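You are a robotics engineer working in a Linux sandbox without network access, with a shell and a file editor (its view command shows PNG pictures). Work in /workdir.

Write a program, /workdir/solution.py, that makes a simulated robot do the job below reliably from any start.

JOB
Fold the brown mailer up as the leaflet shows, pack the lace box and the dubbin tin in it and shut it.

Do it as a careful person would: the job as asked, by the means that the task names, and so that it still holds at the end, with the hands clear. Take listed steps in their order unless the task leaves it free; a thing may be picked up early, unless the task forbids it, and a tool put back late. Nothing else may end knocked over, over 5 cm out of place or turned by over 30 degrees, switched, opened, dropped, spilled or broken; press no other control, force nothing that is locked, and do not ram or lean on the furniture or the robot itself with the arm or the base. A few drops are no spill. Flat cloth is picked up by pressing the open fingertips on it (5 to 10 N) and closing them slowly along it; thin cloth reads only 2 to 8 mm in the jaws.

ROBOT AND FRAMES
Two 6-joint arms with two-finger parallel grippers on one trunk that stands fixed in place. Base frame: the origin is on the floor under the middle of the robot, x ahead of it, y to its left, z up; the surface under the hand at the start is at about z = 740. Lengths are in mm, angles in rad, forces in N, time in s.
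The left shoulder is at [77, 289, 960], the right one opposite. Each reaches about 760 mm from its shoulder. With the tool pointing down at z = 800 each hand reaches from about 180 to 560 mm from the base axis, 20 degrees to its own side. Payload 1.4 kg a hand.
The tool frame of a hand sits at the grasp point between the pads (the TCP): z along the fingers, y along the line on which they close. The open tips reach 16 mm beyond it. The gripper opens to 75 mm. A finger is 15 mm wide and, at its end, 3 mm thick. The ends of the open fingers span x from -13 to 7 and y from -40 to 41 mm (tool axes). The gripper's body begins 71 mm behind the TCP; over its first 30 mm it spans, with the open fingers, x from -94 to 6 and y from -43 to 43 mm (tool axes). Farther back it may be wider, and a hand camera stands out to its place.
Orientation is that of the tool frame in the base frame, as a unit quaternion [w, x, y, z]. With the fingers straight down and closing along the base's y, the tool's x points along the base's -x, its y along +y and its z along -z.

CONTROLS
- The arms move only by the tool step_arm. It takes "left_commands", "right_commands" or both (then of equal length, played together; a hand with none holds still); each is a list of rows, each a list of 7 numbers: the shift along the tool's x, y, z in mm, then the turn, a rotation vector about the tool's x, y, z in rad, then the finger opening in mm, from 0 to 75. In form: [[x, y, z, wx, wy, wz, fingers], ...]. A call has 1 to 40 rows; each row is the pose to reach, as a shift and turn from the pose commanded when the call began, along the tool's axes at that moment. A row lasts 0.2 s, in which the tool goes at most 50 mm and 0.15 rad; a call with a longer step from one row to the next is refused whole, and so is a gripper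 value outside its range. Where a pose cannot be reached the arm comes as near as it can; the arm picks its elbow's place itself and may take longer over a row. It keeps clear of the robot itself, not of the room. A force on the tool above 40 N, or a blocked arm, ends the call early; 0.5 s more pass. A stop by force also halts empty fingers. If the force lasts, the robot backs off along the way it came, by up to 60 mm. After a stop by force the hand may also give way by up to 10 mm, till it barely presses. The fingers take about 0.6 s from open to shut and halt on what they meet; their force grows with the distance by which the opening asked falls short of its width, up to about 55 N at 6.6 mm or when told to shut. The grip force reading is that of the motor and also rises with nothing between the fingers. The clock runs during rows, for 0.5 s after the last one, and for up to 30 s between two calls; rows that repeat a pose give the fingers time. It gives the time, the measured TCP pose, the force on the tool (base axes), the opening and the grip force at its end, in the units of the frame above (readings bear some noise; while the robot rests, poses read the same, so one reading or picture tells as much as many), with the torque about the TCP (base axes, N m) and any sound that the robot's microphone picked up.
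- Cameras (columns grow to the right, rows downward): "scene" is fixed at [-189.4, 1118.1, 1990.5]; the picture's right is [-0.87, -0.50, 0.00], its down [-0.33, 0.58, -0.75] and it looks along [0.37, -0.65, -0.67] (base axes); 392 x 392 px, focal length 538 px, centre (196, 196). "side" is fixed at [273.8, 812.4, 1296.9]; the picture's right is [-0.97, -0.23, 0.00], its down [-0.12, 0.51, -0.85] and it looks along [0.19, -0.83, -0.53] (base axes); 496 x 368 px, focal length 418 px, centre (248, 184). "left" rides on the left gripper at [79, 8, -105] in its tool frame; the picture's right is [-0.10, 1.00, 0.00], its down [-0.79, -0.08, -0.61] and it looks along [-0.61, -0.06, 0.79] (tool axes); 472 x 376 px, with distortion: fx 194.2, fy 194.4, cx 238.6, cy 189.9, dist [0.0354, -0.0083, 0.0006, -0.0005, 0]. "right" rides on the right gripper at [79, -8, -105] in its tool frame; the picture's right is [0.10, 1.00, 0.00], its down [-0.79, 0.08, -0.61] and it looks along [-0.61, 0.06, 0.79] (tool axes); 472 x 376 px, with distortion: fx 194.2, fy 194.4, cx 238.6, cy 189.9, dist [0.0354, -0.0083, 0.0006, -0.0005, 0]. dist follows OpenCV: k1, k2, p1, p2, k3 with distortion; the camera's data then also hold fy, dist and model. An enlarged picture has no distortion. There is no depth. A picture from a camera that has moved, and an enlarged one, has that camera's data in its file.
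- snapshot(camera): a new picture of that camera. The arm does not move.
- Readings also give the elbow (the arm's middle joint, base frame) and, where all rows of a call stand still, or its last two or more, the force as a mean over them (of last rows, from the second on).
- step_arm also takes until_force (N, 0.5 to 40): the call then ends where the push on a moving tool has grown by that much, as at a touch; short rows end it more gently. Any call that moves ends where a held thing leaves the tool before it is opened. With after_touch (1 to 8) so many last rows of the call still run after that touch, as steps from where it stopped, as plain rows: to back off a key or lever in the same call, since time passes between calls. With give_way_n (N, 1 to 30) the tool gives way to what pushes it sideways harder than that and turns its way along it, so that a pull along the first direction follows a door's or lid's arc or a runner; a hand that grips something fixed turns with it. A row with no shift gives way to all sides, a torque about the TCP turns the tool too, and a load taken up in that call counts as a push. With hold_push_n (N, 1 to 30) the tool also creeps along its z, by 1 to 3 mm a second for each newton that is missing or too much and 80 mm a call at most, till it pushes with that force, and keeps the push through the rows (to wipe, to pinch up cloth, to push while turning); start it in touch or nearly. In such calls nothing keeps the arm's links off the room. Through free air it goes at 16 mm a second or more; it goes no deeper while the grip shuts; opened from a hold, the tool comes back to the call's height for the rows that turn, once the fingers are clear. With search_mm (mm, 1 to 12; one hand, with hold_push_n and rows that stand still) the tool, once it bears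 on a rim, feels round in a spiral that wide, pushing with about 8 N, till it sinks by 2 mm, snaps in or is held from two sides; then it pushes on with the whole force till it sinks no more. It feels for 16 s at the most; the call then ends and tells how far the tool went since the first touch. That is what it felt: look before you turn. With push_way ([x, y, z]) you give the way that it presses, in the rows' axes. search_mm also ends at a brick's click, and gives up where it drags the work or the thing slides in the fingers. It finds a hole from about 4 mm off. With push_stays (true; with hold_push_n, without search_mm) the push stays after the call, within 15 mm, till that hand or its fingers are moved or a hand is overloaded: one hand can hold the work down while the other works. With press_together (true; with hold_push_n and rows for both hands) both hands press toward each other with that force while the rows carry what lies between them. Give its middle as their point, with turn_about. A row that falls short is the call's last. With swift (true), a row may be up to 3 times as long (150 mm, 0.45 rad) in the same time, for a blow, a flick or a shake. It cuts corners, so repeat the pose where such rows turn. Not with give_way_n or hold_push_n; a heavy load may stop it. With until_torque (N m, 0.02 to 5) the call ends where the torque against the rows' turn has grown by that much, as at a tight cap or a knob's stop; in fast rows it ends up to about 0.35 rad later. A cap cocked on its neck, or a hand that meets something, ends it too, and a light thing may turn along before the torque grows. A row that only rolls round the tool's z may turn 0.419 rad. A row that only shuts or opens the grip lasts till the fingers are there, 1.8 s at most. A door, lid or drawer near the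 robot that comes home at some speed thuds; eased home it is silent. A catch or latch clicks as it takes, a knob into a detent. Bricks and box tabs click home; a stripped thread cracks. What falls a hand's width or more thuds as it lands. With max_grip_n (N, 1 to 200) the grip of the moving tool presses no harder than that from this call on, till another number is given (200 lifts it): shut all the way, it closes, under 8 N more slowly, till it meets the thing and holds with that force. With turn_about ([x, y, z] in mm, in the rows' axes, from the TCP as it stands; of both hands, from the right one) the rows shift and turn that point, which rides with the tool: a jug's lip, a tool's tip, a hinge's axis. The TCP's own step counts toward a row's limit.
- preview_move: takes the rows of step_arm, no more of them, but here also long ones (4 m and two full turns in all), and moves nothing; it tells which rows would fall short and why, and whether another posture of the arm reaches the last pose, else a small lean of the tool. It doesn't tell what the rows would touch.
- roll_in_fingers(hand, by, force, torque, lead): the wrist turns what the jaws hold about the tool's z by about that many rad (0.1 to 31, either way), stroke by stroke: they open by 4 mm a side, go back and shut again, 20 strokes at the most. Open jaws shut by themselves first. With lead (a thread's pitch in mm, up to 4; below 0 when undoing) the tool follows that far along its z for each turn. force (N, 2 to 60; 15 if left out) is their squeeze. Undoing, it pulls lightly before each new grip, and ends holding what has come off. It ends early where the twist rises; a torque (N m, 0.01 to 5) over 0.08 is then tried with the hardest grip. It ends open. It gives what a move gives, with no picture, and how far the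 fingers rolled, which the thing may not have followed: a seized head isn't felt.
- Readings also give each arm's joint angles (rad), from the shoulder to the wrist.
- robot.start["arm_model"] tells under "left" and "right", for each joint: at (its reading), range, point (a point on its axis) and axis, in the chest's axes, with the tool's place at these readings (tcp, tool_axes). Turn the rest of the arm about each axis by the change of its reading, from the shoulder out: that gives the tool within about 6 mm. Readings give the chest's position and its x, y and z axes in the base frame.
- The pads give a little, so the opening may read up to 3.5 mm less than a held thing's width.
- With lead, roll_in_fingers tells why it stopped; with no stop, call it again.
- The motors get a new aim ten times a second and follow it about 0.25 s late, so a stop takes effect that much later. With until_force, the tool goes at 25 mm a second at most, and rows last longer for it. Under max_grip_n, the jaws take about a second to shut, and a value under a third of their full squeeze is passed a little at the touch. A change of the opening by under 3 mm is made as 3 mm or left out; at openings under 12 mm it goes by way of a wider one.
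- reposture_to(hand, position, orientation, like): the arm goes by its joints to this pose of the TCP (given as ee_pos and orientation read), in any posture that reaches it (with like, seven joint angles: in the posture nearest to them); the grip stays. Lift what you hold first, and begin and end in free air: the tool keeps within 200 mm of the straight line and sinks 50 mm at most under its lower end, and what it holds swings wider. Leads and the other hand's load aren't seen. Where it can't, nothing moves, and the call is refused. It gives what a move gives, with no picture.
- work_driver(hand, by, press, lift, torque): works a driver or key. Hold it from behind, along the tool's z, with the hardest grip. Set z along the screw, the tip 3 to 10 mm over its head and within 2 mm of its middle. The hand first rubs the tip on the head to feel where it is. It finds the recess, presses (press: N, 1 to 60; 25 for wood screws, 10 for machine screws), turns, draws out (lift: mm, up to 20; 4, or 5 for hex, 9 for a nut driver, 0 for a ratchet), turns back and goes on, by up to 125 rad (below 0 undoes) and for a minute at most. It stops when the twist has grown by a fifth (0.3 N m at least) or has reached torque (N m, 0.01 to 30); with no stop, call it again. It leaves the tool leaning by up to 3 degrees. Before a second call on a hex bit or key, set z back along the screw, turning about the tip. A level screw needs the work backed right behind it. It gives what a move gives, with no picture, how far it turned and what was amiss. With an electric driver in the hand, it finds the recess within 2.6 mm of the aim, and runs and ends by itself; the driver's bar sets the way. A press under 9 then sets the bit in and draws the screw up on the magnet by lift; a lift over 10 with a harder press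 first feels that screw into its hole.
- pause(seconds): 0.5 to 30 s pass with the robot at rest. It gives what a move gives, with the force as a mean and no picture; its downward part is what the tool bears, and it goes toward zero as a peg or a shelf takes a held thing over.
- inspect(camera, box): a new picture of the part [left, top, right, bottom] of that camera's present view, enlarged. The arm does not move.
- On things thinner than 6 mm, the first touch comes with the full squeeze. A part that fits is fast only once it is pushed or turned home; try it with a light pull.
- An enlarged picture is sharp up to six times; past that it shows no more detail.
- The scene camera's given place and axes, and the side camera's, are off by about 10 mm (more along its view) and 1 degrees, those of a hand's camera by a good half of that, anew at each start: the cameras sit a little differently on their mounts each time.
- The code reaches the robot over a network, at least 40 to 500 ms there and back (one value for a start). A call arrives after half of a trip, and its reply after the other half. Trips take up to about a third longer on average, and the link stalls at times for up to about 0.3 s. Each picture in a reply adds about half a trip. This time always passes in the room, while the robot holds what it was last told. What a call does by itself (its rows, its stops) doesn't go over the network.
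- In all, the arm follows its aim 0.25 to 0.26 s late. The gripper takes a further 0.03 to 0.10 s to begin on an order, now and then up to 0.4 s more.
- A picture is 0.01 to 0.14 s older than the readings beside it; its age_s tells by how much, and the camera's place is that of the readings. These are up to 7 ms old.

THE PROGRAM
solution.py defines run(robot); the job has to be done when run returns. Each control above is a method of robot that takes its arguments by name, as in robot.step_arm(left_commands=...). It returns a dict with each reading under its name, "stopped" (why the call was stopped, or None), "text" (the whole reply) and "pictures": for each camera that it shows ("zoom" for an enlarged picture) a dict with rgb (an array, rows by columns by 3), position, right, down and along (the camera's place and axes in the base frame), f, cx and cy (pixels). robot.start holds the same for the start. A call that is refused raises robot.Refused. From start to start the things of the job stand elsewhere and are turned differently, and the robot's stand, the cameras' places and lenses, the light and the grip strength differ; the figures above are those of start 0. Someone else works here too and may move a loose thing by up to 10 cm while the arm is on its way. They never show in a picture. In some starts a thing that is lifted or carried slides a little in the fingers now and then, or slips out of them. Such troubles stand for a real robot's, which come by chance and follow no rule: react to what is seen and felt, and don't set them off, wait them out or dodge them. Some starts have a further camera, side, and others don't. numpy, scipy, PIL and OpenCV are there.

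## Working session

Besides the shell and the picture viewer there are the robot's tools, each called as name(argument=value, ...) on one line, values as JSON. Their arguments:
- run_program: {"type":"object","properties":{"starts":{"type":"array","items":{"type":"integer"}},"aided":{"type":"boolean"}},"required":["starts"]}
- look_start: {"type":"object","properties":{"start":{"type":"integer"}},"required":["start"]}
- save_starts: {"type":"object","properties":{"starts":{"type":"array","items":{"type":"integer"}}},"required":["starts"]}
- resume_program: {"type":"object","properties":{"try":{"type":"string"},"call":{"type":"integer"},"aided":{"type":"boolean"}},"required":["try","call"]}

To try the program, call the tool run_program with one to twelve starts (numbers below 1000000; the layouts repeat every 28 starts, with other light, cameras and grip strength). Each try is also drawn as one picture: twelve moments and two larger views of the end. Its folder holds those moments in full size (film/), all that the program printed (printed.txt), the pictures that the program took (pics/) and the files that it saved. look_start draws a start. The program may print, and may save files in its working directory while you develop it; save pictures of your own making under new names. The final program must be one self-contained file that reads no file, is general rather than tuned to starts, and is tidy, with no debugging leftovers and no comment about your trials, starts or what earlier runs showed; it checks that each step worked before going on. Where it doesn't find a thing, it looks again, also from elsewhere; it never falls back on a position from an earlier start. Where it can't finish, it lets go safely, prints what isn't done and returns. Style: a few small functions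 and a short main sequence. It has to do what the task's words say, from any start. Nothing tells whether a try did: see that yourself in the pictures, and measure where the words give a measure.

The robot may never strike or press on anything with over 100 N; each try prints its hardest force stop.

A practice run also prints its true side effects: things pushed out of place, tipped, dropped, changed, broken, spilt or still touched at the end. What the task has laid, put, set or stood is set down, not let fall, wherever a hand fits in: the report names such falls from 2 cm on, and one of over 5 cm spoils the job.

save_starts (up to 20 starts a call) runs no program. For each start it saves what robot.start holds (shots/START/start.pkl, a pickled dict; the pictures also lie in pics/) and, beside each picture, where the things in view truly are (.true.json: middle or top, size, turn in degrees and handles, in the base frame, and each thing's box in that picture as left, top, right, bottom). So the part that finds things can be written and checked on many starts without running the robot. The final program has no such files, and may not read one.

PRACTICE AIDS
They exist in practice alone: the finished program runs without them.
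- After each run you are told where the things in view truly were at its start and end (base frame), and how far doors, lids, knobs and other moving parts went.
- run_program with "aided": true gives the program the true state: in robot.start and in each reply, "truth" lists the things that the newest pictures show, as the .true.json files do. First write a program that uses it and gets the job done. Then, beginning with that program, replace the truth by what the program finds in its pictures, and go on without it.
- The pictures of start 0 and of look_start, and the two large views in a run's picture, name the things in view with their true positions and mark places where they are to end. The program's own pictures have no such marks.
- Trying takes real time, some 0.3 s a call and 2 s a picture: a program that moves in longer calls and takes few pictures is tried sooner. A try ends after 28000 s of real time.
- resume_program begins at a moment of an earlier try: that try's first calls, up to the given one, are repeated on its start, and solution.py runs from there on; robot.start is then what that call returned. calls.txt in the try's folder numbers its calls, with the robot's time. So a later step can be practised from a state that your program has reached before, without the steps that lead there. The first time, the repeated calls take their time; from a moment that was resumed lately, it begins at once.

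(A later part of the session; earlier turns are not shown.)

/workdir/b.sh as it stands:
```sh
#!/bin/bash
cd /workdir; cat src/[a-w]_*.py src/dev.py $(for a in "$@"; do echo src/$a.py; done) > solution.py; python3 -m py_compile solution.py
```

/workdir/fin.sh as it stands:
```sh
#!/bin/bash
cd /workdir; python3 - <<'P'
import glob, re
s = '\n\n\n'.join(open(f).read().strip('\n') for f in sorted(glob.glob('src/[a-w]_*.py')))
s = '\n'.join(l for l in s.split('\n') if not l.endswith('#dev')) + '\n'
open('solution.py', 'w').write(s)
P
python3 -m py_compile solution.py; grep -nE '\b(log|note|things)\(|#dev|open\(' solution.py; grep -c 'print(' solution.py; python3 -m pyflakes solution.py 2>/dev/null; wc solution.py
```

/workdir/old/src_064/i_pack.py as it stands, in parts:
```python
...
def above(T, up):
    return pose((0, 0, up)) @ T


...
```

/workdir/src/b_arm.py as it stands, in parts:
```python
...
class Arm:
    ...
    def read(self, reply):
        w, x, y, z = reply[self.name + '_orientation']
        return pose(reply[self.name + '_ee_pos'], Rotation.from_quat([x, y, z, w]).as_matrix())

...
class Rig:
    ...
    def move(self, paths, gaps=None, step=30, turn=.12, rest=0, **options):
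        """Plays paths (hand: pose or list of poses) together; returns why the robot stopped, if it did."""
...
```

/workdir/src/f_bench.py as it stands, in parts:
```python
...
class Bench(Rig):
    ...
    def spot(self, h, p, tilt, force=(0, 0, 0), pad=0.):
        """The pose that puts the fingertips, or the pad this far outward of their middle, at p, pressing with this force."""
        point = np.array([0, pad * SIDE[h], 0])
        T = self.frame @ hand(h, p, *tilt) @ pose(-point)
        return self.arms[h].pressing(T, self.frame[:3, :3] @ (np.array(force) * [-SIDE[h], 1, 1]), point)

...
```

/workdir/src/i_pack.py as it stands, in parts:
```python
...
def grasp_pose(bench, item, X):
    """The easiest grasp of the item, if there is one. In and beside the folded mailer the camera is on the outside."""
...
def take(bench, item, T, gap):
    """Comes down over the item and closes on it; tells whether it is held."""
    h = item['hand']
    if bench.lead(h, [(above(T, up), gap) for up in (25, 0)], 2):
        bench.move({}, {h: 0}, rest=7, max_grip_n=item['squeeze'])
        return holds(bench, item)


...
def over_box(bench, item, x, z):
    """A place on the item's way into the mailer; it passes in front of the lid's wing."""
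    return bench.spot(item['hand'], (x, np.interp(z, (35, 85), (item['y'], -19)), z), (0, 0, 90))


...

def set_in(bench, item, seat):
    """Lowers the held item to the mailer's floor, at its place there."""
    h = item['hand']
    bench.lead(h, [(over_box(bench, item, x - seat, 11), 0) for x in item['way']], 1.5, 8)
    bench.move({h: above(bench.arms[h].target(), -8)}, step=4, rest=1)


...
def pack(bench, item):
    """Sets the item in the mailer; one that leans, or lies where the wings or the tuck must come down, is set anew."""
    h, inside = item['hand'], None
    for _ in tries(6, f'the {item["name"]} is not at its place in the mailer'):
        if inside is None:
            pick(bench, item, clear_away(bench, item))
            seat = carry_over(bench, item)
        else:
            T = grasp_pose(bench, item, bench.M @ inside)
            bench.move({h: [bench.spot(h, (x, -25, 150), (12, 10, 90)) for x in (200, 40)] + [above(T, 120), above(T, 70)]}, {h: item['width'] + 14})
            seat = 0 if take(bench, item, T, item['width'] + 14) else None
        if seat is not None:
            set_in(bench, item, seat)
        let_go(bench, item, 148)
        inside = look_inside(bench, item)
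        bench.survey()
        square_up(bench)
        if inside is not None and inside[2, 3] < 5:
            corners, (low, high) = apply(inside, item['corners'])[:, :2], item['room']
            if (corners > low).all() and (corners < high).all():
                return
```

View /tmp/fp.png

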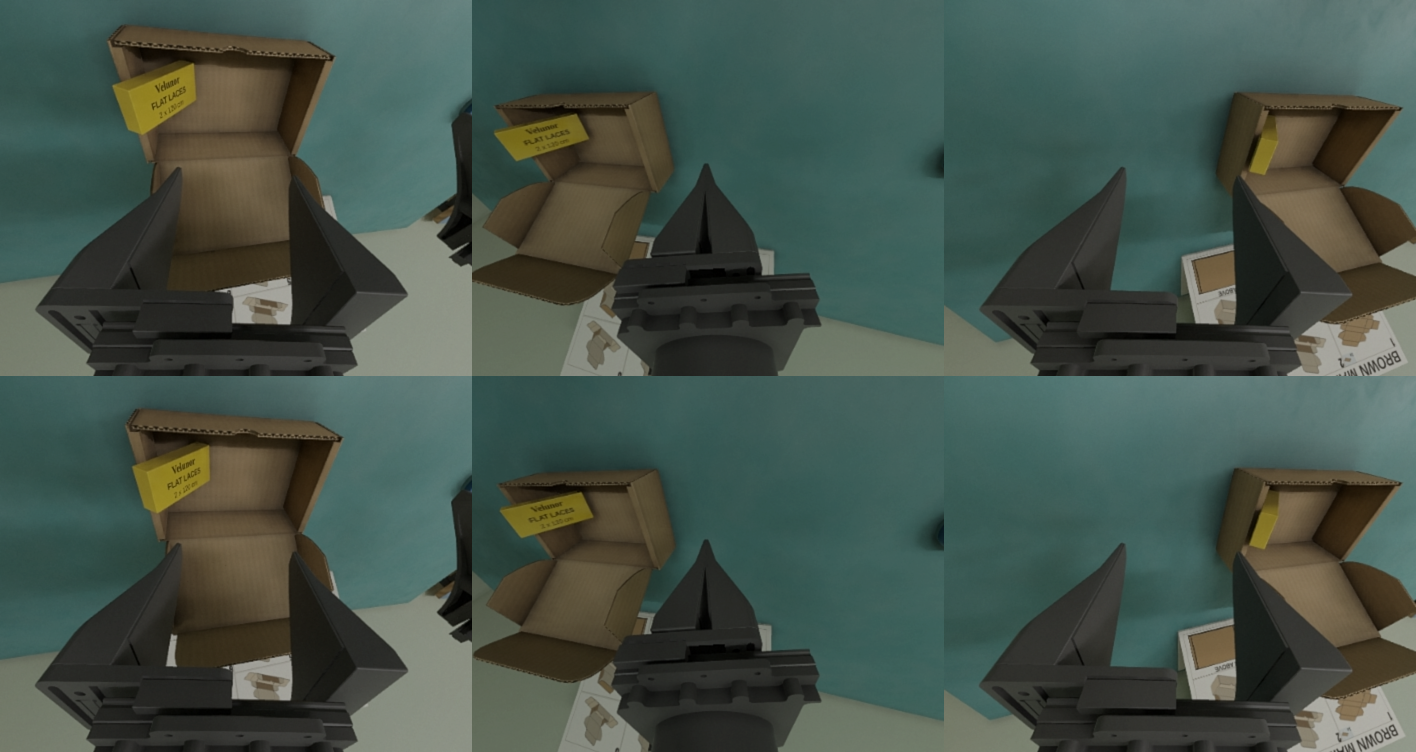

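```bash
cd /workdir && python3 - <<'P'
p='src/i_pack.py'; s=open(p).read()
old=s[s.index("            T = grasp_pose(bench, item, bench.M @ inside)"):s.index("        if seat is not None:")]
s=s.replace(old,"            seat = take_inside(bench, item, inside)\n")
s=s.replace('''def set_in(''','''def take_inside(bench, item, inside):
    """Takes the item by its middle in the mailer and draws it off a wall that it leans on; gives its seat, as carry_over does."""
    h, T, up = item['hand'], grasp_pose(bench, item, bench.M @ inside), inside[2, 3]
    bench.move({h: [bench.spot(h, (x, -25, 150), (12, 10, 90)) for x in (200, 40)] + [above(T, 120 - up), above(T, 70)]}, {h: item['width'] + 14})
    if take(bench, item, T, item['width'] + 14):
        bench.move({h: [above(T, 7), over_box(bench, item, item['way'][0] - .6 * up, up + 11)]}, step=8)
        return 0


def set_in(''')
open(p,'w').write(s)
P
echo '[{"lace box":[75,85],"dubbin tin":[85,85]}]' > cache/todo.json && ./b.sh x_res
```

```text
(no output)
```

resume_program(try="087_start201", call=540, aided=true)

```text
start 201: the program ran to its end; ended at 1089 s after 74 calls; force stops 0; side effects: dubbin tin was dropped, not set down; dubbin tin was let fall 7 cm into its place; picture: runs/099_start201/film.png
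truly, at the start (base frame, mm): brown mailer middle [285.0, 86.0, 741.0], turned -88.0 degrees; lace box middle [510.0, -161.0, 748.0], turned -46.0 degrees; brown mailer inside top [289.0, 86.0, 743.0], turned -88.0 degrees; dubbin tin middle [515.0, 395.0, 749.0], turned 150.0 degrees; brown mailer left back ear middle [371.0, 209.0, 741.0], turned to 0.0 degrees (shut 90.0, open 0.0); brown mailer left inner wall middle [279.0, 285.0, 741.0], turned to 0.0 degrees (shut 90.0, open 0.0); brown mailer left wall top middle [280.0, 250.0, 741.0], turned to 0.0 degrees (shut 90.0, open 0.0); brown mailer left outer wall middle [281.0, 216.0, 741.0], turned to -0.0 degrees (shut 90.0, open 0.0); brown mailer left lid wing middle [462.0, 201.0, 741.0], turned to 0.0 degrees (shut 90.0, open 0.0); brown mailer left front ear middle [192.0, 204.0, 741.0], turned to -0.0 degrees (shut 90.0, open 0.0); brown mailer back wall middle [375.0, 88.0, 741.0], turned to -0.0 degrees (shut 90.0, open 0.0); brown mailer lid middle [464.0, 90.0, 741.0], turned to -0.0 degrees (shut 90.0, open 0.0); brown mailer front wall middle [194.0, 83.0, 741.0], turned to 0.0 degrees (shut 90.0, open 0.0); brown mailer tuck flap middle [549.0, 93.0, 741.0], turned to -0.0 degrees (shut 90.0, open 0.0); brown mailer right inner wall middle [290.0, -113.0, 741.0], turned to 0.0 degrees (shut 90.0, open 0.0); brown mailer right back ear middle [377.0, -33.0, 741.0], turned to 0.0 degrees (shut 90.0, open 0.0)
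truly, at the end (base frame, mm): brown mailer middle [399.0, 4.0, 741.0], turned -89.0 degrees; lace box middle [394.0, -26.0, 751.0], turned 90.0 degrees; brown mailer inside top [403.0, 4.0, 743.0], turned -89.0 degrees; dubbin tin middle [377.0, 49.0, 752.0], turned -58.0 degrees; brown mailer right wall top middle [400.0, -91.0, 804.0], turned to 94.4 degrees (shut 90.0, open 0.0); brown mailer left wall top middle [398.0, 99.0, 804.0], turned to 94.6 degrees (shut 90.0, open 0.0); brown mailer left lid wing middle [464.0, 93.0, 867.0], turned to 88.9 degrees (shut 90.0, open 0.0); brown mailer right lid wing middle [467.0, -80.0, 867.0], turned to 93.8 degrees (shut 90.0, open 0.0); brown mailer right outer wall middle [401.0, -94.0, 773.0], turned to 89.6 degrees (shut 90.0, open 0.0); brown mailer left outer wall middle [398.0, 103.0, 773.0], turned to 89.6 degrees (shut 90.0, open 0.0); brown mailer right inner wall middle [400.0, -87.0, 773.0], turned to 84.9 degrees (shut 90.0, open 0.0); brown mailer left inner wall middle [398.0, 96.0, 773.0], turned to 84.7 degrees (shut 90.0, open 0.0); brown mailer right back ear middle [434.0, -90.0, 772.0], turned to 89.5 degrees (shut 90.0, open 0.0); brown mailer left back ear middle [431.0, 100.0, 772.0], turned to 89.5 degrees (shut 90.0, open 0.0); brown mailer front wall middle [340.0, 4.0, 773.0], turned to 89.5 degrees (shut 90.0, open 0.0); brown mailer lid middle [486.0, 5.0, 855.0], turned to -27.1 degrees (shut 90.0, open 0.0)
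truly, parts that move: brown mailer left back ear turns from 90 (shut) to 0 (open) degrees: 0 at the start, 0 to 89.5 on the way, 89.5 at the end; brown mailer left inner wall turns from 90 (shut) to 0 (open) degrees: 0 at the start, 0 to 84.7 on the way, 84.7 at the end; brown mailer left wall top turns from 90 (shut) to 0 (open) degrees: 0 at the start, 0 to 94.6 on the way, 94.6 at the end; brown mailer left outer wall turns from 90 (shut) to 0 (open) degrees: -0 at the start, -0 to 89.6 on the way, 89.6 at the end; brown mailer left lid wing turns from 90 (shut) to 0 (open) degrees: 0 at the start, 0 to 89.5 on the way, 88.9 at the end; brown mailer left front ear turns from 90 (shut) to 0 (open) degrees: -0 at the start, -0 to -0 on the way, -0 at the end; brown mailer back wall turns from 90 (shut) to 0 (open) degrees: -0 at the start, -0 to 89.3 on the way, 89.3 at the end; brown mailer lid turns from 90 (shut) to 0 (open) degrees: -0 at the start, -27.1 to -0 on the way, -27.1 at the end
  survey [380.5   3.6] -89.3 [] 0.03 #613 M[399.0, 4.0, 741.0],-89.0,t0 fw=90 l=-27 lbe=90 liw=85 llw=89 low=90 lwt=95 rbe=90 riw=85 rlw=94 row=90 rwt
end #614 M[399.0, 4.0, 741.0],-89.0,t0 fw=90 l=-27 lbe=90 liw=85 llw=89 low=90 lwt=95 rbe=90 riw=85 rlw=94 row=90 rwt=94
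END lac[394.0, -26.0, 751.0],90.0,t0 inM[29.9 -5.5  8. ] dub[377.0, 49.0, 752.0],-58.0,t180 inM[-45.4 -21.2   9. ]
```

```bash
cd /workdir && ./fin.sh && cp solution.py old/final_100.py && cp -r src old/src_100
```

```text
340:    red, _, blue = np.log(rgb / rgb[..., 1:2]).T
2
 1628 10928 77758 solution.py
```

run_program(starts=[230,231,232,233,234,235,236,237,238,239,240,241])

```text
start 230: the program ran to its end; ended at 1207 s after 602 calls; force stops 0; side effects: none; picture: runs/100_start230/film.png
truly, at the start (base frame, mm): brown mailer middle [428.0, 200.0, 741.0], turned -63.0 degrees; lace box middle [443.0, -226.0, 748.0], turned -121.0 degrees; brown mailer inside top [431.0, 202.0, 743.0], turned -63.0 degrees; dubbin tin middle [463.0, 590.0, 749.0], turned 93.0 degrees; brown mailer left inner wall middle [336.0, 377.0, 741.0], turned to -0.0 degrees (shut 90.0, open 0.0); brown mailer left wall top middle [352.0, 346.0, 741.0], turned to -0.0 degrees (shut 90.0, open 0.0); brown mailer left outer wall middle [368.0, 316.0, 741.0], turned to -0.0 degrees (shut 90.0, open 0.0); brown mailer left back ear middle [451.0, 349.0, 741.0], turned to 0.0 degrees (shut 90.0, open 0.0); brown mailer left front ear middle [293.0, 267.0, 741.0], turned to -0.0 degrees (shut 90.0, open 0.0)
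truly, at the end (base frame, mm): brown mailer middle [373.0, -15.0, 741.0], turned -89.0 degrees; lace box middle [377.0, -39.0, 751.0], turned -89.0 degrees; brown mailer inside top [377.0, -15.0, 743.0], turned -89.0 degrees; dubbin tin middle [373.0, 37.0, 752.0], turned 65.0 degrees; brown mailer left wall top middle [371.0, 80.0, 804.0], turned to 94.0 degrees (shut 90.0, open 0.0); brown mailer right wall top middle [375.0, -110.0, 804.0], turned to 94.4 degrees (shut 90.0, open 0.0); brown mailer left outer wall middle [371.0, 83.0, 773.0], turned to 89.6 degrees (shut 90.0, open 0.0); brown mailer left front ear middle [337.0, 79.0, 772.0], turned to 89.5 degrees (shut 90.0, open 0.0); brown mailer right front ear middle [342.0, -111.0, 772.0], turned to 89.5 degrees (shut 90.0, open 0.0); brown mailer right outer wall middle [376.0, -114.0, 773.0], turned to 89.6 degrees (shut 90.0, open 0.0); brown mailer left inner wall middle [371.0, 76.0, 773.0], turned to 85.3 degrees (shut 90.0, open 0.0); brown mailer left lid wing middle [371.0, 70.0, 779.0], turned to 93.5 degrees (shut 90.0, open 0.0); brown mailer right lid wing middle [376.0, -101.0, 779.0], turned to 92.5 degrees (shut 90.0, open 0.0); brown mailer right inner wall middle [375.0, -107.0, 773.0], turned to 85.0 degrees (shut 90.0, open 0.0); brown mailer left back ear middle [403.0, 81.0, 771.0], turned to 89.5 degrees (shut 90.0, open 0.0); brown mailer right back ear middle [408.0, -110.0, 771.0], turned to 89.5 degrees (shut 90.0, open 0.0)
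truly, parts that move: brown mailer left inner wall turns from 90 (shut) to 0 (open) degrees: -0 at the start, -0.3 to 110.4 on the way, 85.3 at the end; brown mailer left wall top turns from 90 (shut) to 0 (open) degrees: -0 at the start, -0.8 to 98.8 on the way, 94 at the end; brown mailer left outer wall turns from 90 (shut) to 0 (open) degrees: -0 at the start, -0 to 90.4 on the way, 89.6 at the end; brown mailer left back ear turns from 90 (shut) to 0 (open) degrees: 0 at the start, -72.5 to 147.7 on the way, 89.5 at the end; brown mailer left front ear turns from 90 (shut) to 0 (open) degrees: -0 at the start, -69.7 to 152.4 on the way, 89.5 at the end; brown mailer front wall turns from 90 (shut) to 0 (open) degrees: 0 at the start, 0 to 158.4 on the way, 89.2 at the end; brown mailer back wall turns from 90 (shut) to 0 (open) degrees: -0 at the start, -0 to 159.3 on the way, 91.2 at the end; brown mailer right front ear turns from 90 (shut) to 0 (open) degrees: -0 at the start, -69.7 to 153.3 on the way, 89.5 at the end
The mailer is folded, packed and shut.

start 231: the program ran to its end; ended at 1104 s after 635 calls; force stops 1, the hardest at 40 N; side effects: none; picture: runs/100_start231/film.png
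truly, at the start (base frame, mm): brown mailer middle [374.0, -22.0, 741.0], turned -121.0 degrees; lace box middle [360.0, -422.0, 748.0], turned -114.0 degrees; brown mailer inside top [377.0, -24.0, 743.0], turned -121.0 degrees; dubbin tin middle [326.0, 346.0, 749.0], turned 160.0 degrees; brown mailer left front ear middle [360.0, 128.0, 741.0], turned to -0.0 degrees (shut 90.0, open 0.0); brown mailer front wall middle [297.0, 25.0, 741.0], turned to 0.0 degrees (shut 90.0, open 0.0); brown mailer left outer wall middle [441.0, 89.0, 741.0], turned to -0.0 degrees (shut 90.0, open 0.0); brown mailer left wall top middle [459.0, 119.0, 741.0], turned to 0.0 degrees (shut 90.0, open 0.0); brown mailer left inner wall middle [477.0, 148.0, 741.0], turned to 0.0 degrees (shut 90.0, open 0.0); brown mailer right front ear middle [235.0, -79.0, 741.0], turned to -0.0 degrees (shut 90.0, open 0.0); brown mailer left back ear middle [513.0, 35.0, 741.0], turned to 0.0 degrees (shut 90.0, open 0.0); brown mailer back wall middle [451.0, -69.0, 741.0], turned to -0.0 degrees (shut 90.0, open 0.0); brown mailer right outer wall middle [306.0, -133.0, 741.0], turned to -0.0 degrees (shut 90.0, open 0.0); brown mailer right wall top middle [288.0, -163.0, 741.0], turned to 0.0 degrees (shut 90.0, open 0.0); brown mailer right back ear middle [387.0, -172.0, 741.0], turned to 0.0 degrees (shut 90.0, open 0.0); brown mailer right inner wall middle [270.0, -192.0, 741.0], turned to 0.0 degrees (shut 90.0, open 0.0)
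truly, at the end (base frame, mm): brown mailer middle [371.0, 13.0, 741.0], turned -90.0 degrees; brown mailer inside top [375.0, 13.0, 743.0], turned -90.0 degrees; dubbin tin middle [371.0, 63.0, 752.0], turned 39.0 degrees; brown mailer left wall top middle [371.0, 109.0, 804.0], turned to 94.1 degrees (shut 90.0, open 0.0); brown mailer right wall top middle [371.0, -82.0, 804.0], turned to 94.0 degrees (shut 90.0, open 0.0); brown mailer left outer wall middle [371.0, 112.0, 773.0], turned to 89.6 degrees (shut 90.0, open 0.0); brown mailer left front ear middle [337.0, 108.0, 772.0], turned to 89.5 degrees (shut 90.0, open 0.0); brown mailer right outer wall middle [371.0, -85.0, 773.0], turned to 89.6 degrees (shut 90.0, open 0.0); brown mailer left lid wing middle [371.0, 99.0, 779.0], turned to 92.9 degrees (shut 90.0, open 0.0); brown mailer left inner wall middle [371.0, 105.0, 773.0], turned to 85.2 degrees (shut 90.0, open 0.0); brown mailer right inner wall middle [371.0, -78.0, 773.0], turned to 85.3 degrees (shut 90.0, open 0.0); brown mailer right lid wing middle [372.0, -72.0, 779.0], turned to 93.0 degrees (shut 90.0, open 0.0); brown mailer left back ear middle [403.0, 109.0, 771.0], turned to 89.5 degrees (shut 90.0, open 0.0); brown mailer right back ear middle [403.0, -82.0, 771.0], turned to 89.5 degrees (shut 90.0, open 0.0); brown mailer lid middle [371.0, 13.0, 802.0], turned to 91.1 degrees (shut 90.0, open 0.0); brown mailer front wall middle [311.0, 13.0, 773.0], turned to 89.2 degrees (shut 90.0, open 0.0)
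truly, parts that move: brown mailer left front ear turns from 90 (shut) to 0 (open) degrees: -0 at the start, -64.6 to 151 on the way, 89.5 at the end; brown mailer front wall turns from 90 (shut) to 0 (open) degrees: 0 at the start, 0 to 156.8 on the way, 89.2 at the end; brown mailer left outer wall turns from 90 (shut) to 0 (open) degrees: -0 at the start, -0 to 90.4 on the way, 89.6 at the end; brown mailer left wall top turns from 90 (shut) to 0 (open) degrees: 0 at the start, -0.7 to 98.3 on the way, 94.1 at the end; brown mailer left inner wall turns from 90 (shut) to 0 (open) degrees: 0 at the start, 0 to 110.2 on the way, 85.2 at the end; brown mailer right front ear turns from 90 (shut) to 0 (open) degrees: -0 at the start, -64.6 to 153.2 on the way, 89.5 at the end; brown mailer left back ear turns from 90 (shut) to 0 (open) degrees: 0 at the start, -74.2 to 149 on the way, 89.5 at the end; brown mailer back wall turns from 90 (shut) to 0 (open) degrees: -0 at the start, -0 to 159.8 on the way, 91.2 at the end
The mailer is folded, packed and shut.

start 232: the program ran to its end; ended at 1264 s after 627 calls; force stops 0; side effects: none; picture: runs/100_start232/film.png
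truly, at the start (base frame, mm): brown mailer middle [374.0, 101.0, 741.0], turned 8.0 degrees; lace box middle [238.0, -239.0, 748.0], turned -26.0 degrees; brown mailer inside top [374.0, 105.0, 743.0], turned 8.0 degrees; dubbin tin middle [268.0, 479.0, 749.0], turned -75.0 degrees; brown mailer left front ear middle [267.0, -5.0, 741.0], turned to -0.0 degrees (shut 90.0, open 0.0); brown mailer front wall middle [387.0, 12.0, 741.0], turned to 0.0 degrees (shut 90.0, open 0.0); brown mailer left outer wall middle [246.0, 83.0, 741.0], turned to -0.0 degrees (shut 90.0, open 0.0); brown mailer left wall top middle [211.0, 78.0, 741.0], turned to -0.0 degrees (shut 90.0, open 0.0); brown mailer left inner wall middle [177.0, 73.0, 741.0], turned to -0.0 degrees (shut 90.0, open 0.0); brown mailer lid middle [349.0, 279.0, 741.0], turned to -0.0 degrees (shut 90.0, open 0.0); brown mailer back wall middle [362.0, 191.0, 741.0], turned to -0.0 degrees (shut 90.0, open 0.0); brown mailer left lid wing middle [240.0, 264.0, 741.0], turned to 0.0 degrees (shut 90.0, open 0.0); brown mailer left back ear middle [242.0, 172.0, 741.0], turned to 0.0 degrees (shut 90.0, open 0.0); brown mailer tuck flap middle [337.0, 363.0, 741.0], turned to -0.0 degrees (shut 90.0, open 0.0); brown mailer right lid wing middle [458.0, 295.0, 741.0], turned to 0.0 degrees (shut 90.0, open 0.0); brown mailer right front ear middle [507.0, 30.0, 741.0], turned to -0.0 degrees (shut 90.0, open 0.0)
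truly, at the end (base frame, mm): brown mailer middle [386.0, -8.0, 741.0], turned -89.0 degrees; lace box middle [390.0, -32.0, 751.0], turned 91.0 degrees; brown mailer inside top [390.0, -8.0, 743.0], turned -89.0 degrees; dubbin tin middle [386.0, 44.0, 752.0], turned 137.0 degrees; brown mailer left wall top middle [384.0, 88.0, 804.0], turned to 94.3 degrees (shut 90.0, open 0.0); brown mailer right wall top middle [388.0, -103.0, 804.0], turned to 94.4 degrees (shut 90.0, open 0.0); brown mailer left outer wall middle [384.0, 91.0, 773.0], turned to 89.6 degrees (shut 90.0, open 0.0); brown mailer left front ear middle [351.0, 87.0, 772.0], turned to 89.5 degrees (shut 90.0, open 0.0); brown mailer right front ear middle [355.0, -104.0, 772.0], turned to 89.5 degrees (shut 90.0, open 0.0); brown mailer right outer wall middle [389.0, -106.0, 773.0], turned to 89.6 degrees (shut 90.0, open 0.0); brown mailer left inner wall middle [384.0, 84.0, 773.0], turned to 85.1 degrees (shut 90.0, open 0.0); brown mailer left lid wing middle [385.0, 78.0, 779.0], turned to 94.0 degrees (shut 90.0, open 0.0); brown mailer right inner wall middle [388.0, -99.0, 773.0], turned to 84.9 degrees (shut 90.0, open 0.0); brown mailer right lid wing middle [389.0, -93.0, 779.0], turned to 93.7 degrees (shut 90.0, open 0.0); brown mailer left back ear middle [416.0, 88.0, 771.0], turned to 89.5 degrees (shut 90.0, open 0.0); brown mailer right back ear middle [421.0, -102.0, 771.0], turned to 89.5 degrees (shut 90.0, open 0.0)
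truly, parts that move: brown mailer left front ear turns from 90 (shut) to 0 (open) degrees: -0 at the start, -67.1 to 154 on the way, 89.5 at the end; brown mailer front wall turns from 90 (shut) to 0 (open) degrees: 0 at the start, 0 to 157.6 on the way, 89.2 at the end; brown mailer left outer wall turns from 90 (shut) to 0 (open) degrees: -0 at the start, -0 to 90.4 on the way, 89.6 at the end; brown mailer left wall top turns from 90 (shut) to 0 (open) degrees: -0 at the start, -0 to 98.2 on the way, 94.3 at the end; brown mailer left inner wall turns from 90 (shut) to 0 (open) degrees: -0 at the start, -0 to 109.6 on the way, 85.1 at the end; brown mailer lid turns from 90 (shut) to 0 (open) degrees: -0 at the start, -62.1 to 91.1 on the way, 91.1 at the end; brown mailer back wall turns from 90 (shut) to 0 (open) degrees: -0 at the start, -0 to 159.1 on the way, 91.2 at the end; brown mailer left lid wing turns from 90 (shut) to 0 (open) degrees: 0 at the start, -6.3 to 161.4 on the way, 94 at the end
The mailer is folded, packed and shut.

start 233: the program ran to its end; ended at 1175 s after 624 calls; force stops 0; side effects: none; picture: runs/100_start233/film.png
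truly, at the start (base frame, mm): brown mailer middle [474.0, 91.0, 741.0], turned -168.0 degrees; lace box middle [351.0, -239.0, 748.0], turned 70.0 degrees; brown mailer inside top [474.0, 87.0, 743.0], turned -168.0 degrees; dubbin tin middle [528.0, 380.0, 749.0], turned 169.0 degrees; brown mailer right back ear middle [373.0, -21.0, 741.0], turned to 0.0 degrees (shut 90.0, open 0.0); brown mailer right inner wall middle [279.0, 51.0, 741.0], turned to 0.0 degrees (shut 90.0, open 0.0); brown mailer right wall top middle [312.0, 58.0, 741.0], turned to 0.0 degrees (shut 90.0, open 0.0); brown mailer right lid wing middle [402.0, -107.0, 741.0], turned to 0.0 degrees (shut 90.0, open 0.0); brown mailer right outer wall middle [346.0, 65.0, 741.0], turned to -0.0 degrees (shut 90.0, open 0.0); brown mailer right front ear middle [337.0, 154.0, 741.0], turned to -0.0 degrees (shut 90.0, open 0.0); brown mailer back wall middle [492.0, 2.0, 741.0], turned to -0.0 degrees (shut 90.0, open 0.0); brown mailer lid middle [510.0, -85.0, 741.0], turned to -0.0 degrees (shut 90.0, open 0.0); brown mailer tuck flap middle [527.0, -168.0, 741.0], turned to -0.0 degrees (shut 90.0, open 0.0); brown mailer front wall middle [456.0, 180.0, 741.0], turned to 0.0 degrees (shut 90.0, open 0.0); brown mailer left lid wing middle [618.0, -63.0, 741.0], turned to 0.0 degrees (shut 90.0, open 0.0); brown mailer left back ear middle [610.0, 28.0, 741.0], turned to 0.0 degrees (shut 90.0, open 0.0)
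truly, at the end (base frame, mm): brown mailer middle [386.0, 6.0, 741.0], turned -89.0 degrees; lace box middle [390.0, -16.0, 751.0], turned 91.0 degrees; brown mailer inside top [390.0, 6.0, 743.0], turned -89.0 degrees; dubbin tin middle [387.0, 59.0, 752.0], turned -40.0 degrees; brown mailer left wall top middle [384.0, 102.0, 804.0], turned to 94.1 degrees (shut 90.0, open 0.0); brown mailer right wall top middle [387.0, -89.0, 804.0], turned to 94.4 degrees (shut 90.0, open 0.0); brown mailer left outer wall middle [384.0, 105.0, 773.0], turned to 89.6 degrees (shut 90.0, open 0.0); brown mailer left front ear middle [351.0, 101.0, 772.0], turned to 89.5 degrees (shut 90.0, open 0.0); brown mailer right front ear middle [354.0, -89.0, 772.0], turned to 89.5 degrees (shut 90.0, open 0.0); brown mailer left inner wall middle [384.0, 98.0, 773.0], turned to 85.2 degrees (shut 90.0, open 0.0); brown mailer right outer wall middle [387.0, -92.0, 773.0], turned to 89.6 degrees (shut 90.0, open 0.0); brown mailer left lid wing middle [385.0, 92.0, 779.0], turned to 94.3 degrees (shut 90.0, open 0.0); brown mailer right lid wing middle [388.0, -80.0, 779.0], turned to 92.6 degrees (shut 90.0, open 0.0); brown mailer right inner wall middle [387.0, -85.0, 773.0], turned to 84.9 degrees (shut 90.0, open 0.0); brown mailer left back ear middle [416.0, 102.0, 771.0], turned to 89.5 degrees (shut 90.0, open 0.0); brown mailer right back ear middle [420.0, -88.0, 771.0], turned to 89.5 degrees (shut 90.0, open 0.0)
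truly, parts that move: brown mailer right back ear turns from 90 (shut) to 0 (open) degrees: 0 at the start, -70.2 to 148.2 on the way, 89.5 at the end; brown mailer right inner wall turns from 90 (shut) to 0 (open) degrees: 0 at the start, -0.4 to 103.4 on the way, 84.9 at the end; brown mailer right wall top turns from 90 (shut) to 0 (open) degrees: 0 at the start, -0.5 to 98.7 on the way, 94.4 at the end; brown mailer right lid wing turns from 90 (shut) to 0 (open) degrees: 0 at the start, -1.6 to 159.2 on the way, 92.6 at the end; brown mailer right outer wall turns from 90 (shut) to 0 (open) degrees: -0 at the start, -0 to 90.4 on the way, 89.6 at the end; brown mailer right front ear turns from 90 (shut) to 0 (open) degrees: -0 at the start, -71.6 to 153.2 on the way, 89.5 at the end; brown mailer back wall turns from 90 (shut) to 0 (open) degrees: -0 at the start, -0 to 158.6 on the way, 91.2 at the end; brown mailer lid turns from 90 (shut) to 0 (open) degrees: -0 at the start, -62.3 to 91.1 on the way, 91.1 at the end
The mailer is folded, packed and shut.

start 234: the program ran to its end; ended at 1198 s after 608 calls; force stops 0; side effects: none; picture: runs/100_start234/film.png
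truly, at the start (base frame, mm): brown mailer middle [352.0, -7.0, 741.0], turned -10.0 degrees; lace box middle [373.0, -262.0, 748.0], turned 90.0 degrees; brown mailer inside top [353.0, -3.0, 743.0], turned -10.0 degrees; dubbin tin middle [449.0, 437.0, 749.0], turned -158.0 degrees; brown mailer left lid wing middle [273.0, 189.0, 741.0], turned to 0.0 degrees (shut 90.0, open 0.0); brown mailer left back ear middle [248.0, 101.0, 741.0], turned to 0.0 degrees (shut 90.0, open 0.0); brown mailer left front ear middle [218.0, -74.0, 741.0], turned to -0.0 degrees (shut 90.0, open 0.0); brown mailer lid middle [382.0, 170.0, 741.0], turned to -0.0 degrees (shut 90.0, open 0.0); brown mailer back wall middle [367.0, 83.0, 741.0], turned to -0.0 degrees (shut 90.0, open 0.0); brown mailer left outer wall middle [224.0, 15.0, 741.0], turned to -0.0 degrees (shut 90.0, open 0.0); brown mailer front wall middle [337.0, -96.0, 741.0], turned to 0.0 degrees (shut 90.0, open 0.0); brown mailer left wall top middle [190.0, 21.0, 741.0], turned to -0.0 degrees (shut 90.0, open 0.0); brown mailer tuck flap middle [396.0, 254.0, 741.0], turned to -0.0 degrees (shut 90.0, open 0.0); brown mailer left inner wall middle [156.0, 26.0, 741.0], turned to -0.0 degrees (shut 90.0, open 0.0); brown mailer right lid wing middle [491.0, 153.0, 741.0], turned to 0.0 degrees (shut 90.0, open 0.0); brown mailer right back ear middle [487.0, 61.0, 741.0], turned to 0.0 degrees (shut 90.0, open 0.0)
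truly, at the end (base frame, mm): brown mailer middle [362.0, -17.0, 741.0], turned -91.0 degrees; lace box middle [359.0, -47.0, 751.0], turned 89.0 degrees; brown mailer inside top [366.0, -17.0, 743.0], turned -91.0 degrees; dubbin tin middle [365.0, 32.0, 752.0], turned 83.0 degrees; brown mailer left wall top middle [363.0, 78.0, 804.0], turned to 94.1 degrees (shut 90.0, open 0.0); brown mailer right wall top middle [360.0, -112.0, 804.0], turned to 94.0 degrees (shut 90.0, open 0.0); brown mailer left outer wall middle [363.0, 82.0, 773.0], turned to 89.6 degrees (shut 90.0, open 0.0); brown mailer right front ear middle [327.0, -111.0, 772.0], turned to 89.5 degrees (shut 90.0, open 0.0); brown mailer left front ear middle [330.0, 79.0, 772.0], turned to 89.5 degrees (shut 90.0, open 0.0); brown mailer right outer wall middle [360.0, -115.0, 773.0], turned to 89.6 degrees (shut 90.0, open 0.0); brown mailer left inner wall middle [363.0, 75.0, 773.0], turned to 85.2 degrees (shut 90.0, open 0.0); brown mailer left lid wing middle [364.0, 69.0, 779.0], turned to 94.4 degrees (shut 90.0, open 0.0); brown mailer right inner wall middle [360.0, -108.0, 773.0], turned to 85.3 degrees (shut 90.0, open 0.0); brown mailer right lid wing middle [361.0, -102.0, 779.0], turned to 93.4 degrees (shut 90.0, open 0.0); brown mailer left back ear middle [395.0, 78.0, 771.0], turned to 89.5 degrees (shut 90.0, open 0.0); brown mailer right back ear middle [392.0, -112.0, 771.0], turned to 89.5 degrees (shut 90.0, open 0.0)
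truly, parts that move: brown mailer left lid wing turns from 90 (shut) to 0 (open) degrees: 0 at the start, -4.5 to 162 on the way, 94.4 at the end; brown mailer left back ear turns from 90 (shut) to 0 (open) degrees: 0 at the start, -72.2 to 148.1 on the way, 89.5 at the end; brown mailer left front ear turns from 90 (shut) to 0 (open) degrees: -0 at the start, -69.2 to 151.4 on the way, 89.5 at the end; brown mailer lid turns from 90 (shut) to 0 (open) degrees: -0 at the start, -64.4 to 91.1 on the way, 91.1 at the end; brown mailer back wall turns from 90 (shut) to 0 (open) degrees: -0 at the start, -0 to 159.2 on the way, 91.2 at the end; brown mailer left outer wall turns from 90 (shut) to 0 (open) degrees: -0 at the start, -0 to 90.4 on the way, 89.6 at the end; brown mailer front wall turns from 90 (shut) to 0 (open) degrees: 0 at the start, 0 to 158.2 on the way, 89.2 at the end; brown mailer left wall top turns from 90 (shut) to 0 (open) degrees: -0 at the start, -1.1 to 98.7 on the way, 94.1 at the end
The mailer is folded, packed and shut.

start 235: the program ran to its end; ended at 1150 s after 643 calls; force stops 0; side effects: none; picture: runs/100_start235/film.png
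truly, at the start (base frame, mm): brown mailer middle [480.0, 35.0, 741.0], turned -123.0 degrees; lace box middle [475.0, -301.0, 748.0], turned -83.0 degrees; brown mailer inside top [484.0, 32.0, 743.0], turned -123.0 degrees; dubbin tin middle [478.0, 407.0, 749.0], turned 147.0 degrees; brown mailer right inner wall middle [372.0, -133.0, 741.0], turned to 0.0 degrees (shut 90.0, open 0.0); brown mailer right wall top middle [391.0, -104.0, 741.0], turned to 0.0 degrees (shut 90.0, open 0.0); brown mailer right front ear middle [340.0, -19.0, 741.0], turned to -0.0 degrees (shut 90.0, open 0.0); brown mailer right outer wall middle [410.0, -75.0, 741.0], turned to -0.0 degrees (shut 90.0, open 0.0); brown mailer front wall middle [404.0, 83.0, 741.0], turned to 0.0 degrees (shut 90.0, open 0.0); brown mailer left front ear middle [471.0, 185.0, 741.0], turned to -0.0 degrees (shut 90.0, open 0.0); brown mailer right back ear middle [489.0, -116.0, 741.0], turned to 0.0 degrees (shut 90.0, open 0.0); brown mailer left outer wall middle [551.0, 144.0, 741.0], turned to -0.0 degrees (shut 90.0, open 0.0); brown mailer right lid wing middle [572.0, -156.0, 741.0], turned to 0.0 degrees (shut 90.0, open 0.0); brown mailer back wall middle [556.0, -15.0, 741.0], turned to -0.0 degrees (shut 90.0, open 0.0); brown mailer left wall top middle [570.0, 173.0, 741.0], turned to 0.0 degrees (shut 90.0, open 0.0); brown mailer left inner wall middle [588.0, 202.0, 741.0], turned to 0.0 degrees (shut 90.0, open 0.0)
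truly, at the end (base frame, mm): brown mailer middle [385.0, -8.0, 741.0], turned -88.0 degrees; lace box middle [388.0, -32.0, 751.0], turned 91.0 degrees; brown mailer inside top [389.0, -8.0, 743.0], turned -88.0 degrees; dubbin tin middle [386.0, 43.0, 752.0], turned 31.0 degrees; brown mailer left wall top middle [382.0, 87.0, 804.0], turned to 94.1 degrees (shut 90.0, open 0.0); brown mailer right wall top middle [388.0, -103.0, 804.0], turned to 94.3 degrees (shut 90.0, open 0.0); brown mailer left outer wall middle [382.0, 91.0, 773.0], turned to 89.6 degrees (shut 90.0, open 0.0); brown mailer left front ear middle [349.0, 86.0, 772.0], turned to 89.5 degrees (shut 90.0, open 0.0); brown mailer right front ear middle [355.0, -104.0, 772.0], turned to 89.5 degrees (shut 90.0, open 0.0); brown mailer right outer wall middle [389.0, -106.0, 773.0], turned to 89.6 degrees (shut 90.0, open 0.0); brown mailer left inner wall middle [382.0, 84.0, 773.0], turned to 85.2 degrees (shut 90.0, open 0.0); brown mailer left lid wing middle [383.0, 77.0, 779.0], turned to 95.8 degrees (shut 90.0, open 0.0); brown mailer right lid wing middle [389.0, -94.0, 779.0], turned to 92.5 degrees (shut 90.0, open 0.0); brown mailer right inner wall middle [388.0, -99.0, 773.0], turned to 85.0 degrees (shut 90.0, open 0.0); brown mailer left back ear middle [414.0, 88.0, 771.0], turned to 89.5 degrees (shut 90.0, open 0.0); brown mailer right back ear middle [421.0, -102.0, 771.0], turned to 89.5 degrees (shut 90.0, open 0.0)
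truly, parts that move: brown mailer right inner wall turns from 90 (shut) to 0 (open) degrees: 0 at the start, -0.4 to 105 on the way, 85 at the end; brown mailer right wall top turns from 90 (shut) to 0 (open) degrees: 0 at the start, -0.4 to 99.4 on the way, 94.3 at the end; brown mailer right front ear turns from 90 (shut) to 0 (open) degrees: -0 at the start, -69.2 to 150.8 on the way, 89.5 at the end; brown mailer right outer wall turns from 90 (shut) to 0 (open) degrees: -0 at the start, -0 to 90.4 on the way, 89.6 at the end; brown mailer front wall turns from 90 (shut) to 0 (open) degrees: 0 at the start, 0 to 158.2 on the way, 89.2 at the end; brown mailer left front ear turns from 90 (shut) to 0 (open) degrees: -0 at the start, -69.2 to 151.2 on the way, 89.5 at the end; brown mailer right back ear turns from 90 (shut) to 0 (open) degrees: 0 at the start, -72.4 to 147.1 on the way, 89.5 at the end; brown mailer left outer wall turns from 90 (shut) to 0 (open) degrees: -0 at the start, -0 to 90.4 on the way, 89.6 at the end
The mailer is folded, packed and shut.

start 236: the program ran to its end; ended at 1164 s after 614 calls; force stops 0; side effects: none; picture: runs/100_start236/film.png
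truly, at the start (base frame, mm): brown mailer middle [475.0, 191.0, 741.0], turned -5.0 degrees; lace box middle [338.0, -212.0, 748.0], turned 77.0 degrees; brown mailer inside top [475.0, 195.0, 743.0], turned -5.0 degrees; dubbin tin middle [279.0, 384.0, 749.0], turned -114.0 degrees; brown mailer left inner wall middle [277.0, 207.0, 741.0], turned to 0.0 degrees (shut 90.0, open 0.0); brown mailer left wall top middle [311.0, 204.0, 741.0], turned to 0.0 degrees (shut 90.0, open 0.0); brown mailer left back ear middle [362.0, 289.0, 741.0], turned to 0.0 degrees (shut 90.0, open 0.0); brown mailer left outer wall middle [345.0, 201.0, 741.0], turned to -0.0 degrees (shut 90.0, open 0.0); brown mailer left lid wing middle [380.0, 379.0, 741.0], turned to 0.0 degrees (shut 90.0, open 0.0); brown mailer left front ear middle [347.0, 112.0, 741.0], turned to -0.0 degrees (shut 90.0, open 0.0); brown mailer back wall middle [482.0, 281.0, 741.0], turned to -0.0 degrees (shut 90.0, open 0.0); brown mailer lid middle [490.0, 369.0, 741.0], turned to -0.0 degrees (shut 90.0, open 0.0); brown mailer front wall middle [468.0, 101.0, 741.0], turned to 0.0 degrees (shut 90.0, open 0.0); brown mailer tuck flap middle [497.0, 454.0, 741.0], turned to -0.0 degrees (shut 90.0, open 0.0); brown mailer right back ear middle [603.0, 270.0, 741.0], turned to 0.0 degrees (shut 90.0, open 0.0); brown mailer right lid wing middle [600.0, 361.0, 741.0], turned to 0.0 degrees (shut 90.0, open 0.0)
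truly, at the end (base frame, mm): brown mailer middle [381.0, -19.0, 741.0], turned -91.0 degrees; lace box middle [375.0, -49.0, 751.0], turned 88.0 degrees; brown mailer inside top [385.0, -19.0, 743.0], turned -91.0 degrees; dubbin tin middle [384.0, 32.0, 752.0], turned 48.0 degrees; brown mailer left wall top middle [383.0, 76.0, 804.0], turned to 94.3 degrees (shut 90.0, open 0.0); brown mailer right wall top middle [379.0, -114.0, 804.0], turned to 93.5 degrees (shut 90.0, open 0.0); brown mailer left front ear middle [350.0, 77.0, 772.0], turned to 89.5 degrees (shut 90.0, open 0.0); brown mailer left outer wall middle [383.0, 79.0, 773.0], turned to 89.6 degrees (shut 90.0, open 0.0); brown mailer left lid wing middle [383.0, 67.0, 779.0], turned to 92.8 degrees (shut 90.0, open 0.0); brown mailer right outer wall middle [378.0, -118.0, 773.0], turned to 89.6 degrees (shut 90.0, open 0.0); brown mailer left inner wall middle [383.0, 72.0, 773.0], turned to 85.0 degrees (shut 90.0, open 0.0); brown mailer right front ear middle [345.0, -114.0, 772.0], turned to 89.5 degrees (shut 90.0, open 0.0); brown mailer right inner wall middle [379.0, -111.0, 773.0], turned to 85.8 degrees (shut 90.0, open 0.0); brown mailer right lid wing middle [379.0, -104.0, 779.0], turned to 94.3 degrees (shut 90.0, open 0.0); brown mailer left back ear middle [415.0, 75.0, 771.0], turned to 89.5 degrees (shut 90.0, open 0.0); brown mailer right back ear middle [411.0, -115.0, 771.0], turned to 89.5 degrees (shut 90.0, open 0.0)
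truly, parts that move: brown mailer left inner wall turns from 90 (shut) to 0 (open) degrees: 0 at the start, -0.8 to 110.4 on the way, 85 at the end; brown mailer left wall top turns from 90 (shut) to 0 (open) degrees: 0 at the start, -1.1 to 99.1 on the way, 94.3 at the end; brown mailer left back ear turns from 90 (shut) to 0 (open) degrees: 0 at the start, -75.8 to 148.7 on the way, 89.5 at the end; brown mailer left outer wall turns from 90 (shut) to 0 (open) degrees: -0 at the start, -0 to 90.4 on the way, 89.6 at the end; brown mailer left lid wing turns from 90 (shut) to 0 (open) degrees: 0 at the start, -6.1 to 159.8 on the way, 92.8 at the end; brown mailer left front ear turns from 90 (shut) to 0 (open) degrees: -0 at the start, -72.9 to 153.6 on the way, 89.5 at the end; brown mailer back wall turns from 90 (shut) to 0 (open) degrees: -0 at the start, -0 to 160.3 on the way, 91.2 at the end; brown mailer lid turns from 90 (shut) to 0 (open) degrees: -0 at the start, -63.8 to 91.1 on the way, 91.1 at the end
The mailer is folded, packed and shut.

start 237: the program ran to its end; ended at 1177 s after 641 calls; force stops 1, the hardest at 40 N; side effects: none; picture: runs/100_start237/film.png
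truly, at the start (base frame, mm): brown mailer middle [390.0, 108.0, 741.0], turned -96.0 degrees; lace box middle [450.0, -203.0, 748.0], turned 176.0 degrees; brown mailer inside top [394.0, 108.0, 743.0], turned -96.0 degrees; dubbin tin middle [441.0, 453.0, 749.0], turned -129.0 degrees; brown mailer right front ear middle [289.0, -2.0, 741.0], turned to -0.0 degrees (shut 90.0, open 0.0); brown mailer right wall top middle [373.0, -55.0, 741.0], turned to 0.0 degrees (shut 90.0, open 0.0); brown mailer right inner wall middle [369.0, -90.0, 741.0], turned to 0.0 degrees (shut 90.0, open 0.0); brown mailer right outer wall middle [376.0, -21.0, 741.0], turned to -0.0 degrees (shut 90.0, open 0.0); brown mailer left front ear middle [315.0, 238.0, 741.0], turned to -0.0 degrees (shut 90.0, open 0.0); brown mailer left outer wall middle [404.0, 238.0, 741.0], turned to -0.0 degrees (shut 90.0, open 0.0); brown mailer front wall middle [301.0, 118.0, 741.0], turned to 0.0 degrees (shut 90.0, open 0.0); brown mailer left wall top middle [408.0, 272.0, 741.0], turned to 0.0 degrees (shut 90.0, open 0.0); brown mailer left inner wall middle [412.0, 306.0, 741.0], turned to 0.0 degrees (shut 90.0, open 0.0); brown mailer right back ear middle [466.0, -22.0, 741.0], turned to 0.0 degrees (shut 90.0, open 0.0); brown mailer left back ear middle [492.0, 219.0, 741.0], turned to 0.0 degrees (shut 90.0, open 0.0); brown mailer back wall middle [481.0, 99.0, 741.0], turned to -0.0 degrees (shut 90.0, open 0.0)
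truly, at the end (base frame, mm): brown mailer middle [376.0, -7.0, 741.0], turned -92.0 degrees; lace box middle [371.0, -35.0, 751.0], turned -92.0 degrees; brown mailer inside top [380.0, -7.0, 743.0], turned -92.0 degrees; dubbin tin middle [378.0, 44.0, 752.0], turned 111.0 degrees; brown mailer left wall top middle [379.0, 89.0, 804.0], turned to 94.4 degrees (shut 90.0, open 0.0); brown mailer right wall top middle [373.0, -102.0, 804.0], turned to 94.4 degrees (shut 90.0, open 0.0); brown mailer left outer wall middle [379.0, 92.0, 773.0], turned to 89.6 degrees (shut 90.0, open 0.0); brown mailer left front ear middle [345.0, 90.0, 772.0], turned to 89.5 degrees (shut 90.0, open 0.0); brown mailer right front ear middle [340.0, -101.0, 772.0], turned to 89.5 degrees (shut 90.0, open 0.0); brown mailer right outer wall middle [373.0, -105.0, 773.0], turned to 89.6 degrees (shut 90.0, open 0.0); brown mailer left inner wall middle [378.0, 85.0, 773.0], turned to 84.9 degrees (shut 90.0, open 0.0); brown mailer left lid wing middle [379.0, 79.0, 779.0], turned to 94.6 degrees (shut 90.0, open 0.0); brown mailer right inner wall middle [373.0, -98.0, 773.0], turned to 84.9 degrees (shut 90.0, open 0.0); brown mailer right lid wing middle [374.0, -92.0, 779.0], turned to 93.0 degrees (shut 90.0, open 0.0); brown mailer left back ear middle [411.0, 88.0, 771.0], turned to 89.5 degrees (shut 90.0, open 0.0); brown mailer right back ear middle [405.0, -103.0, 771.0], turned to 89.5 degrees (shut 90.0, open 0.0)
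truly, parts that move: brown mailer right front ear turns from 90 (shut) to 0 (open) degrees: -0 at the start, -68.4 to 150.1 on the way, 89.5 at the end; brown mailer right wall top turns from 90 (shut) to 0 (open) degrees: 0 at the start, -1.6 to 98.2 on the way, 94.4 at the end; brown mailer right inner wall turns from 90 (shut) to 0 (open) degrees: 0 at the start, -0.2 to 105.2 on the way, 84.9 at the end; brown mailer right outer wall turns from 90 (shut) to 0 (open) degrees: -0 at the start, -0 to 90.4 on the way, 89.6 at the end; brown mailer left front ear turns from 90 (shut) to 0 (open) degrees: -0 at the start, -68.4 to 149.8 on the way, 89.5 at the end; brown mailer left outer wall turns from 90 (shut) to 0 (open) degrees: -0 at the start, -0 to 90.4 on the way, 89.6 at the end; brown mailer front wall turns from 90 (shut) to 0 (open) degrees: 0 at the start, 0 to 158 on the way, 89.2 at the end; brown mailer left wall top turns from 90 (shut) to 0 (open) degrees: 0 at the start, 0 to 98.3 on the way, 94.4 at the end
The mailer is folded, packed and shut.

start 238: the program ran to its end; ended at 1263 s after 649 calls; force stops 0; side effects: none; picture: runs/100_start238/film.png
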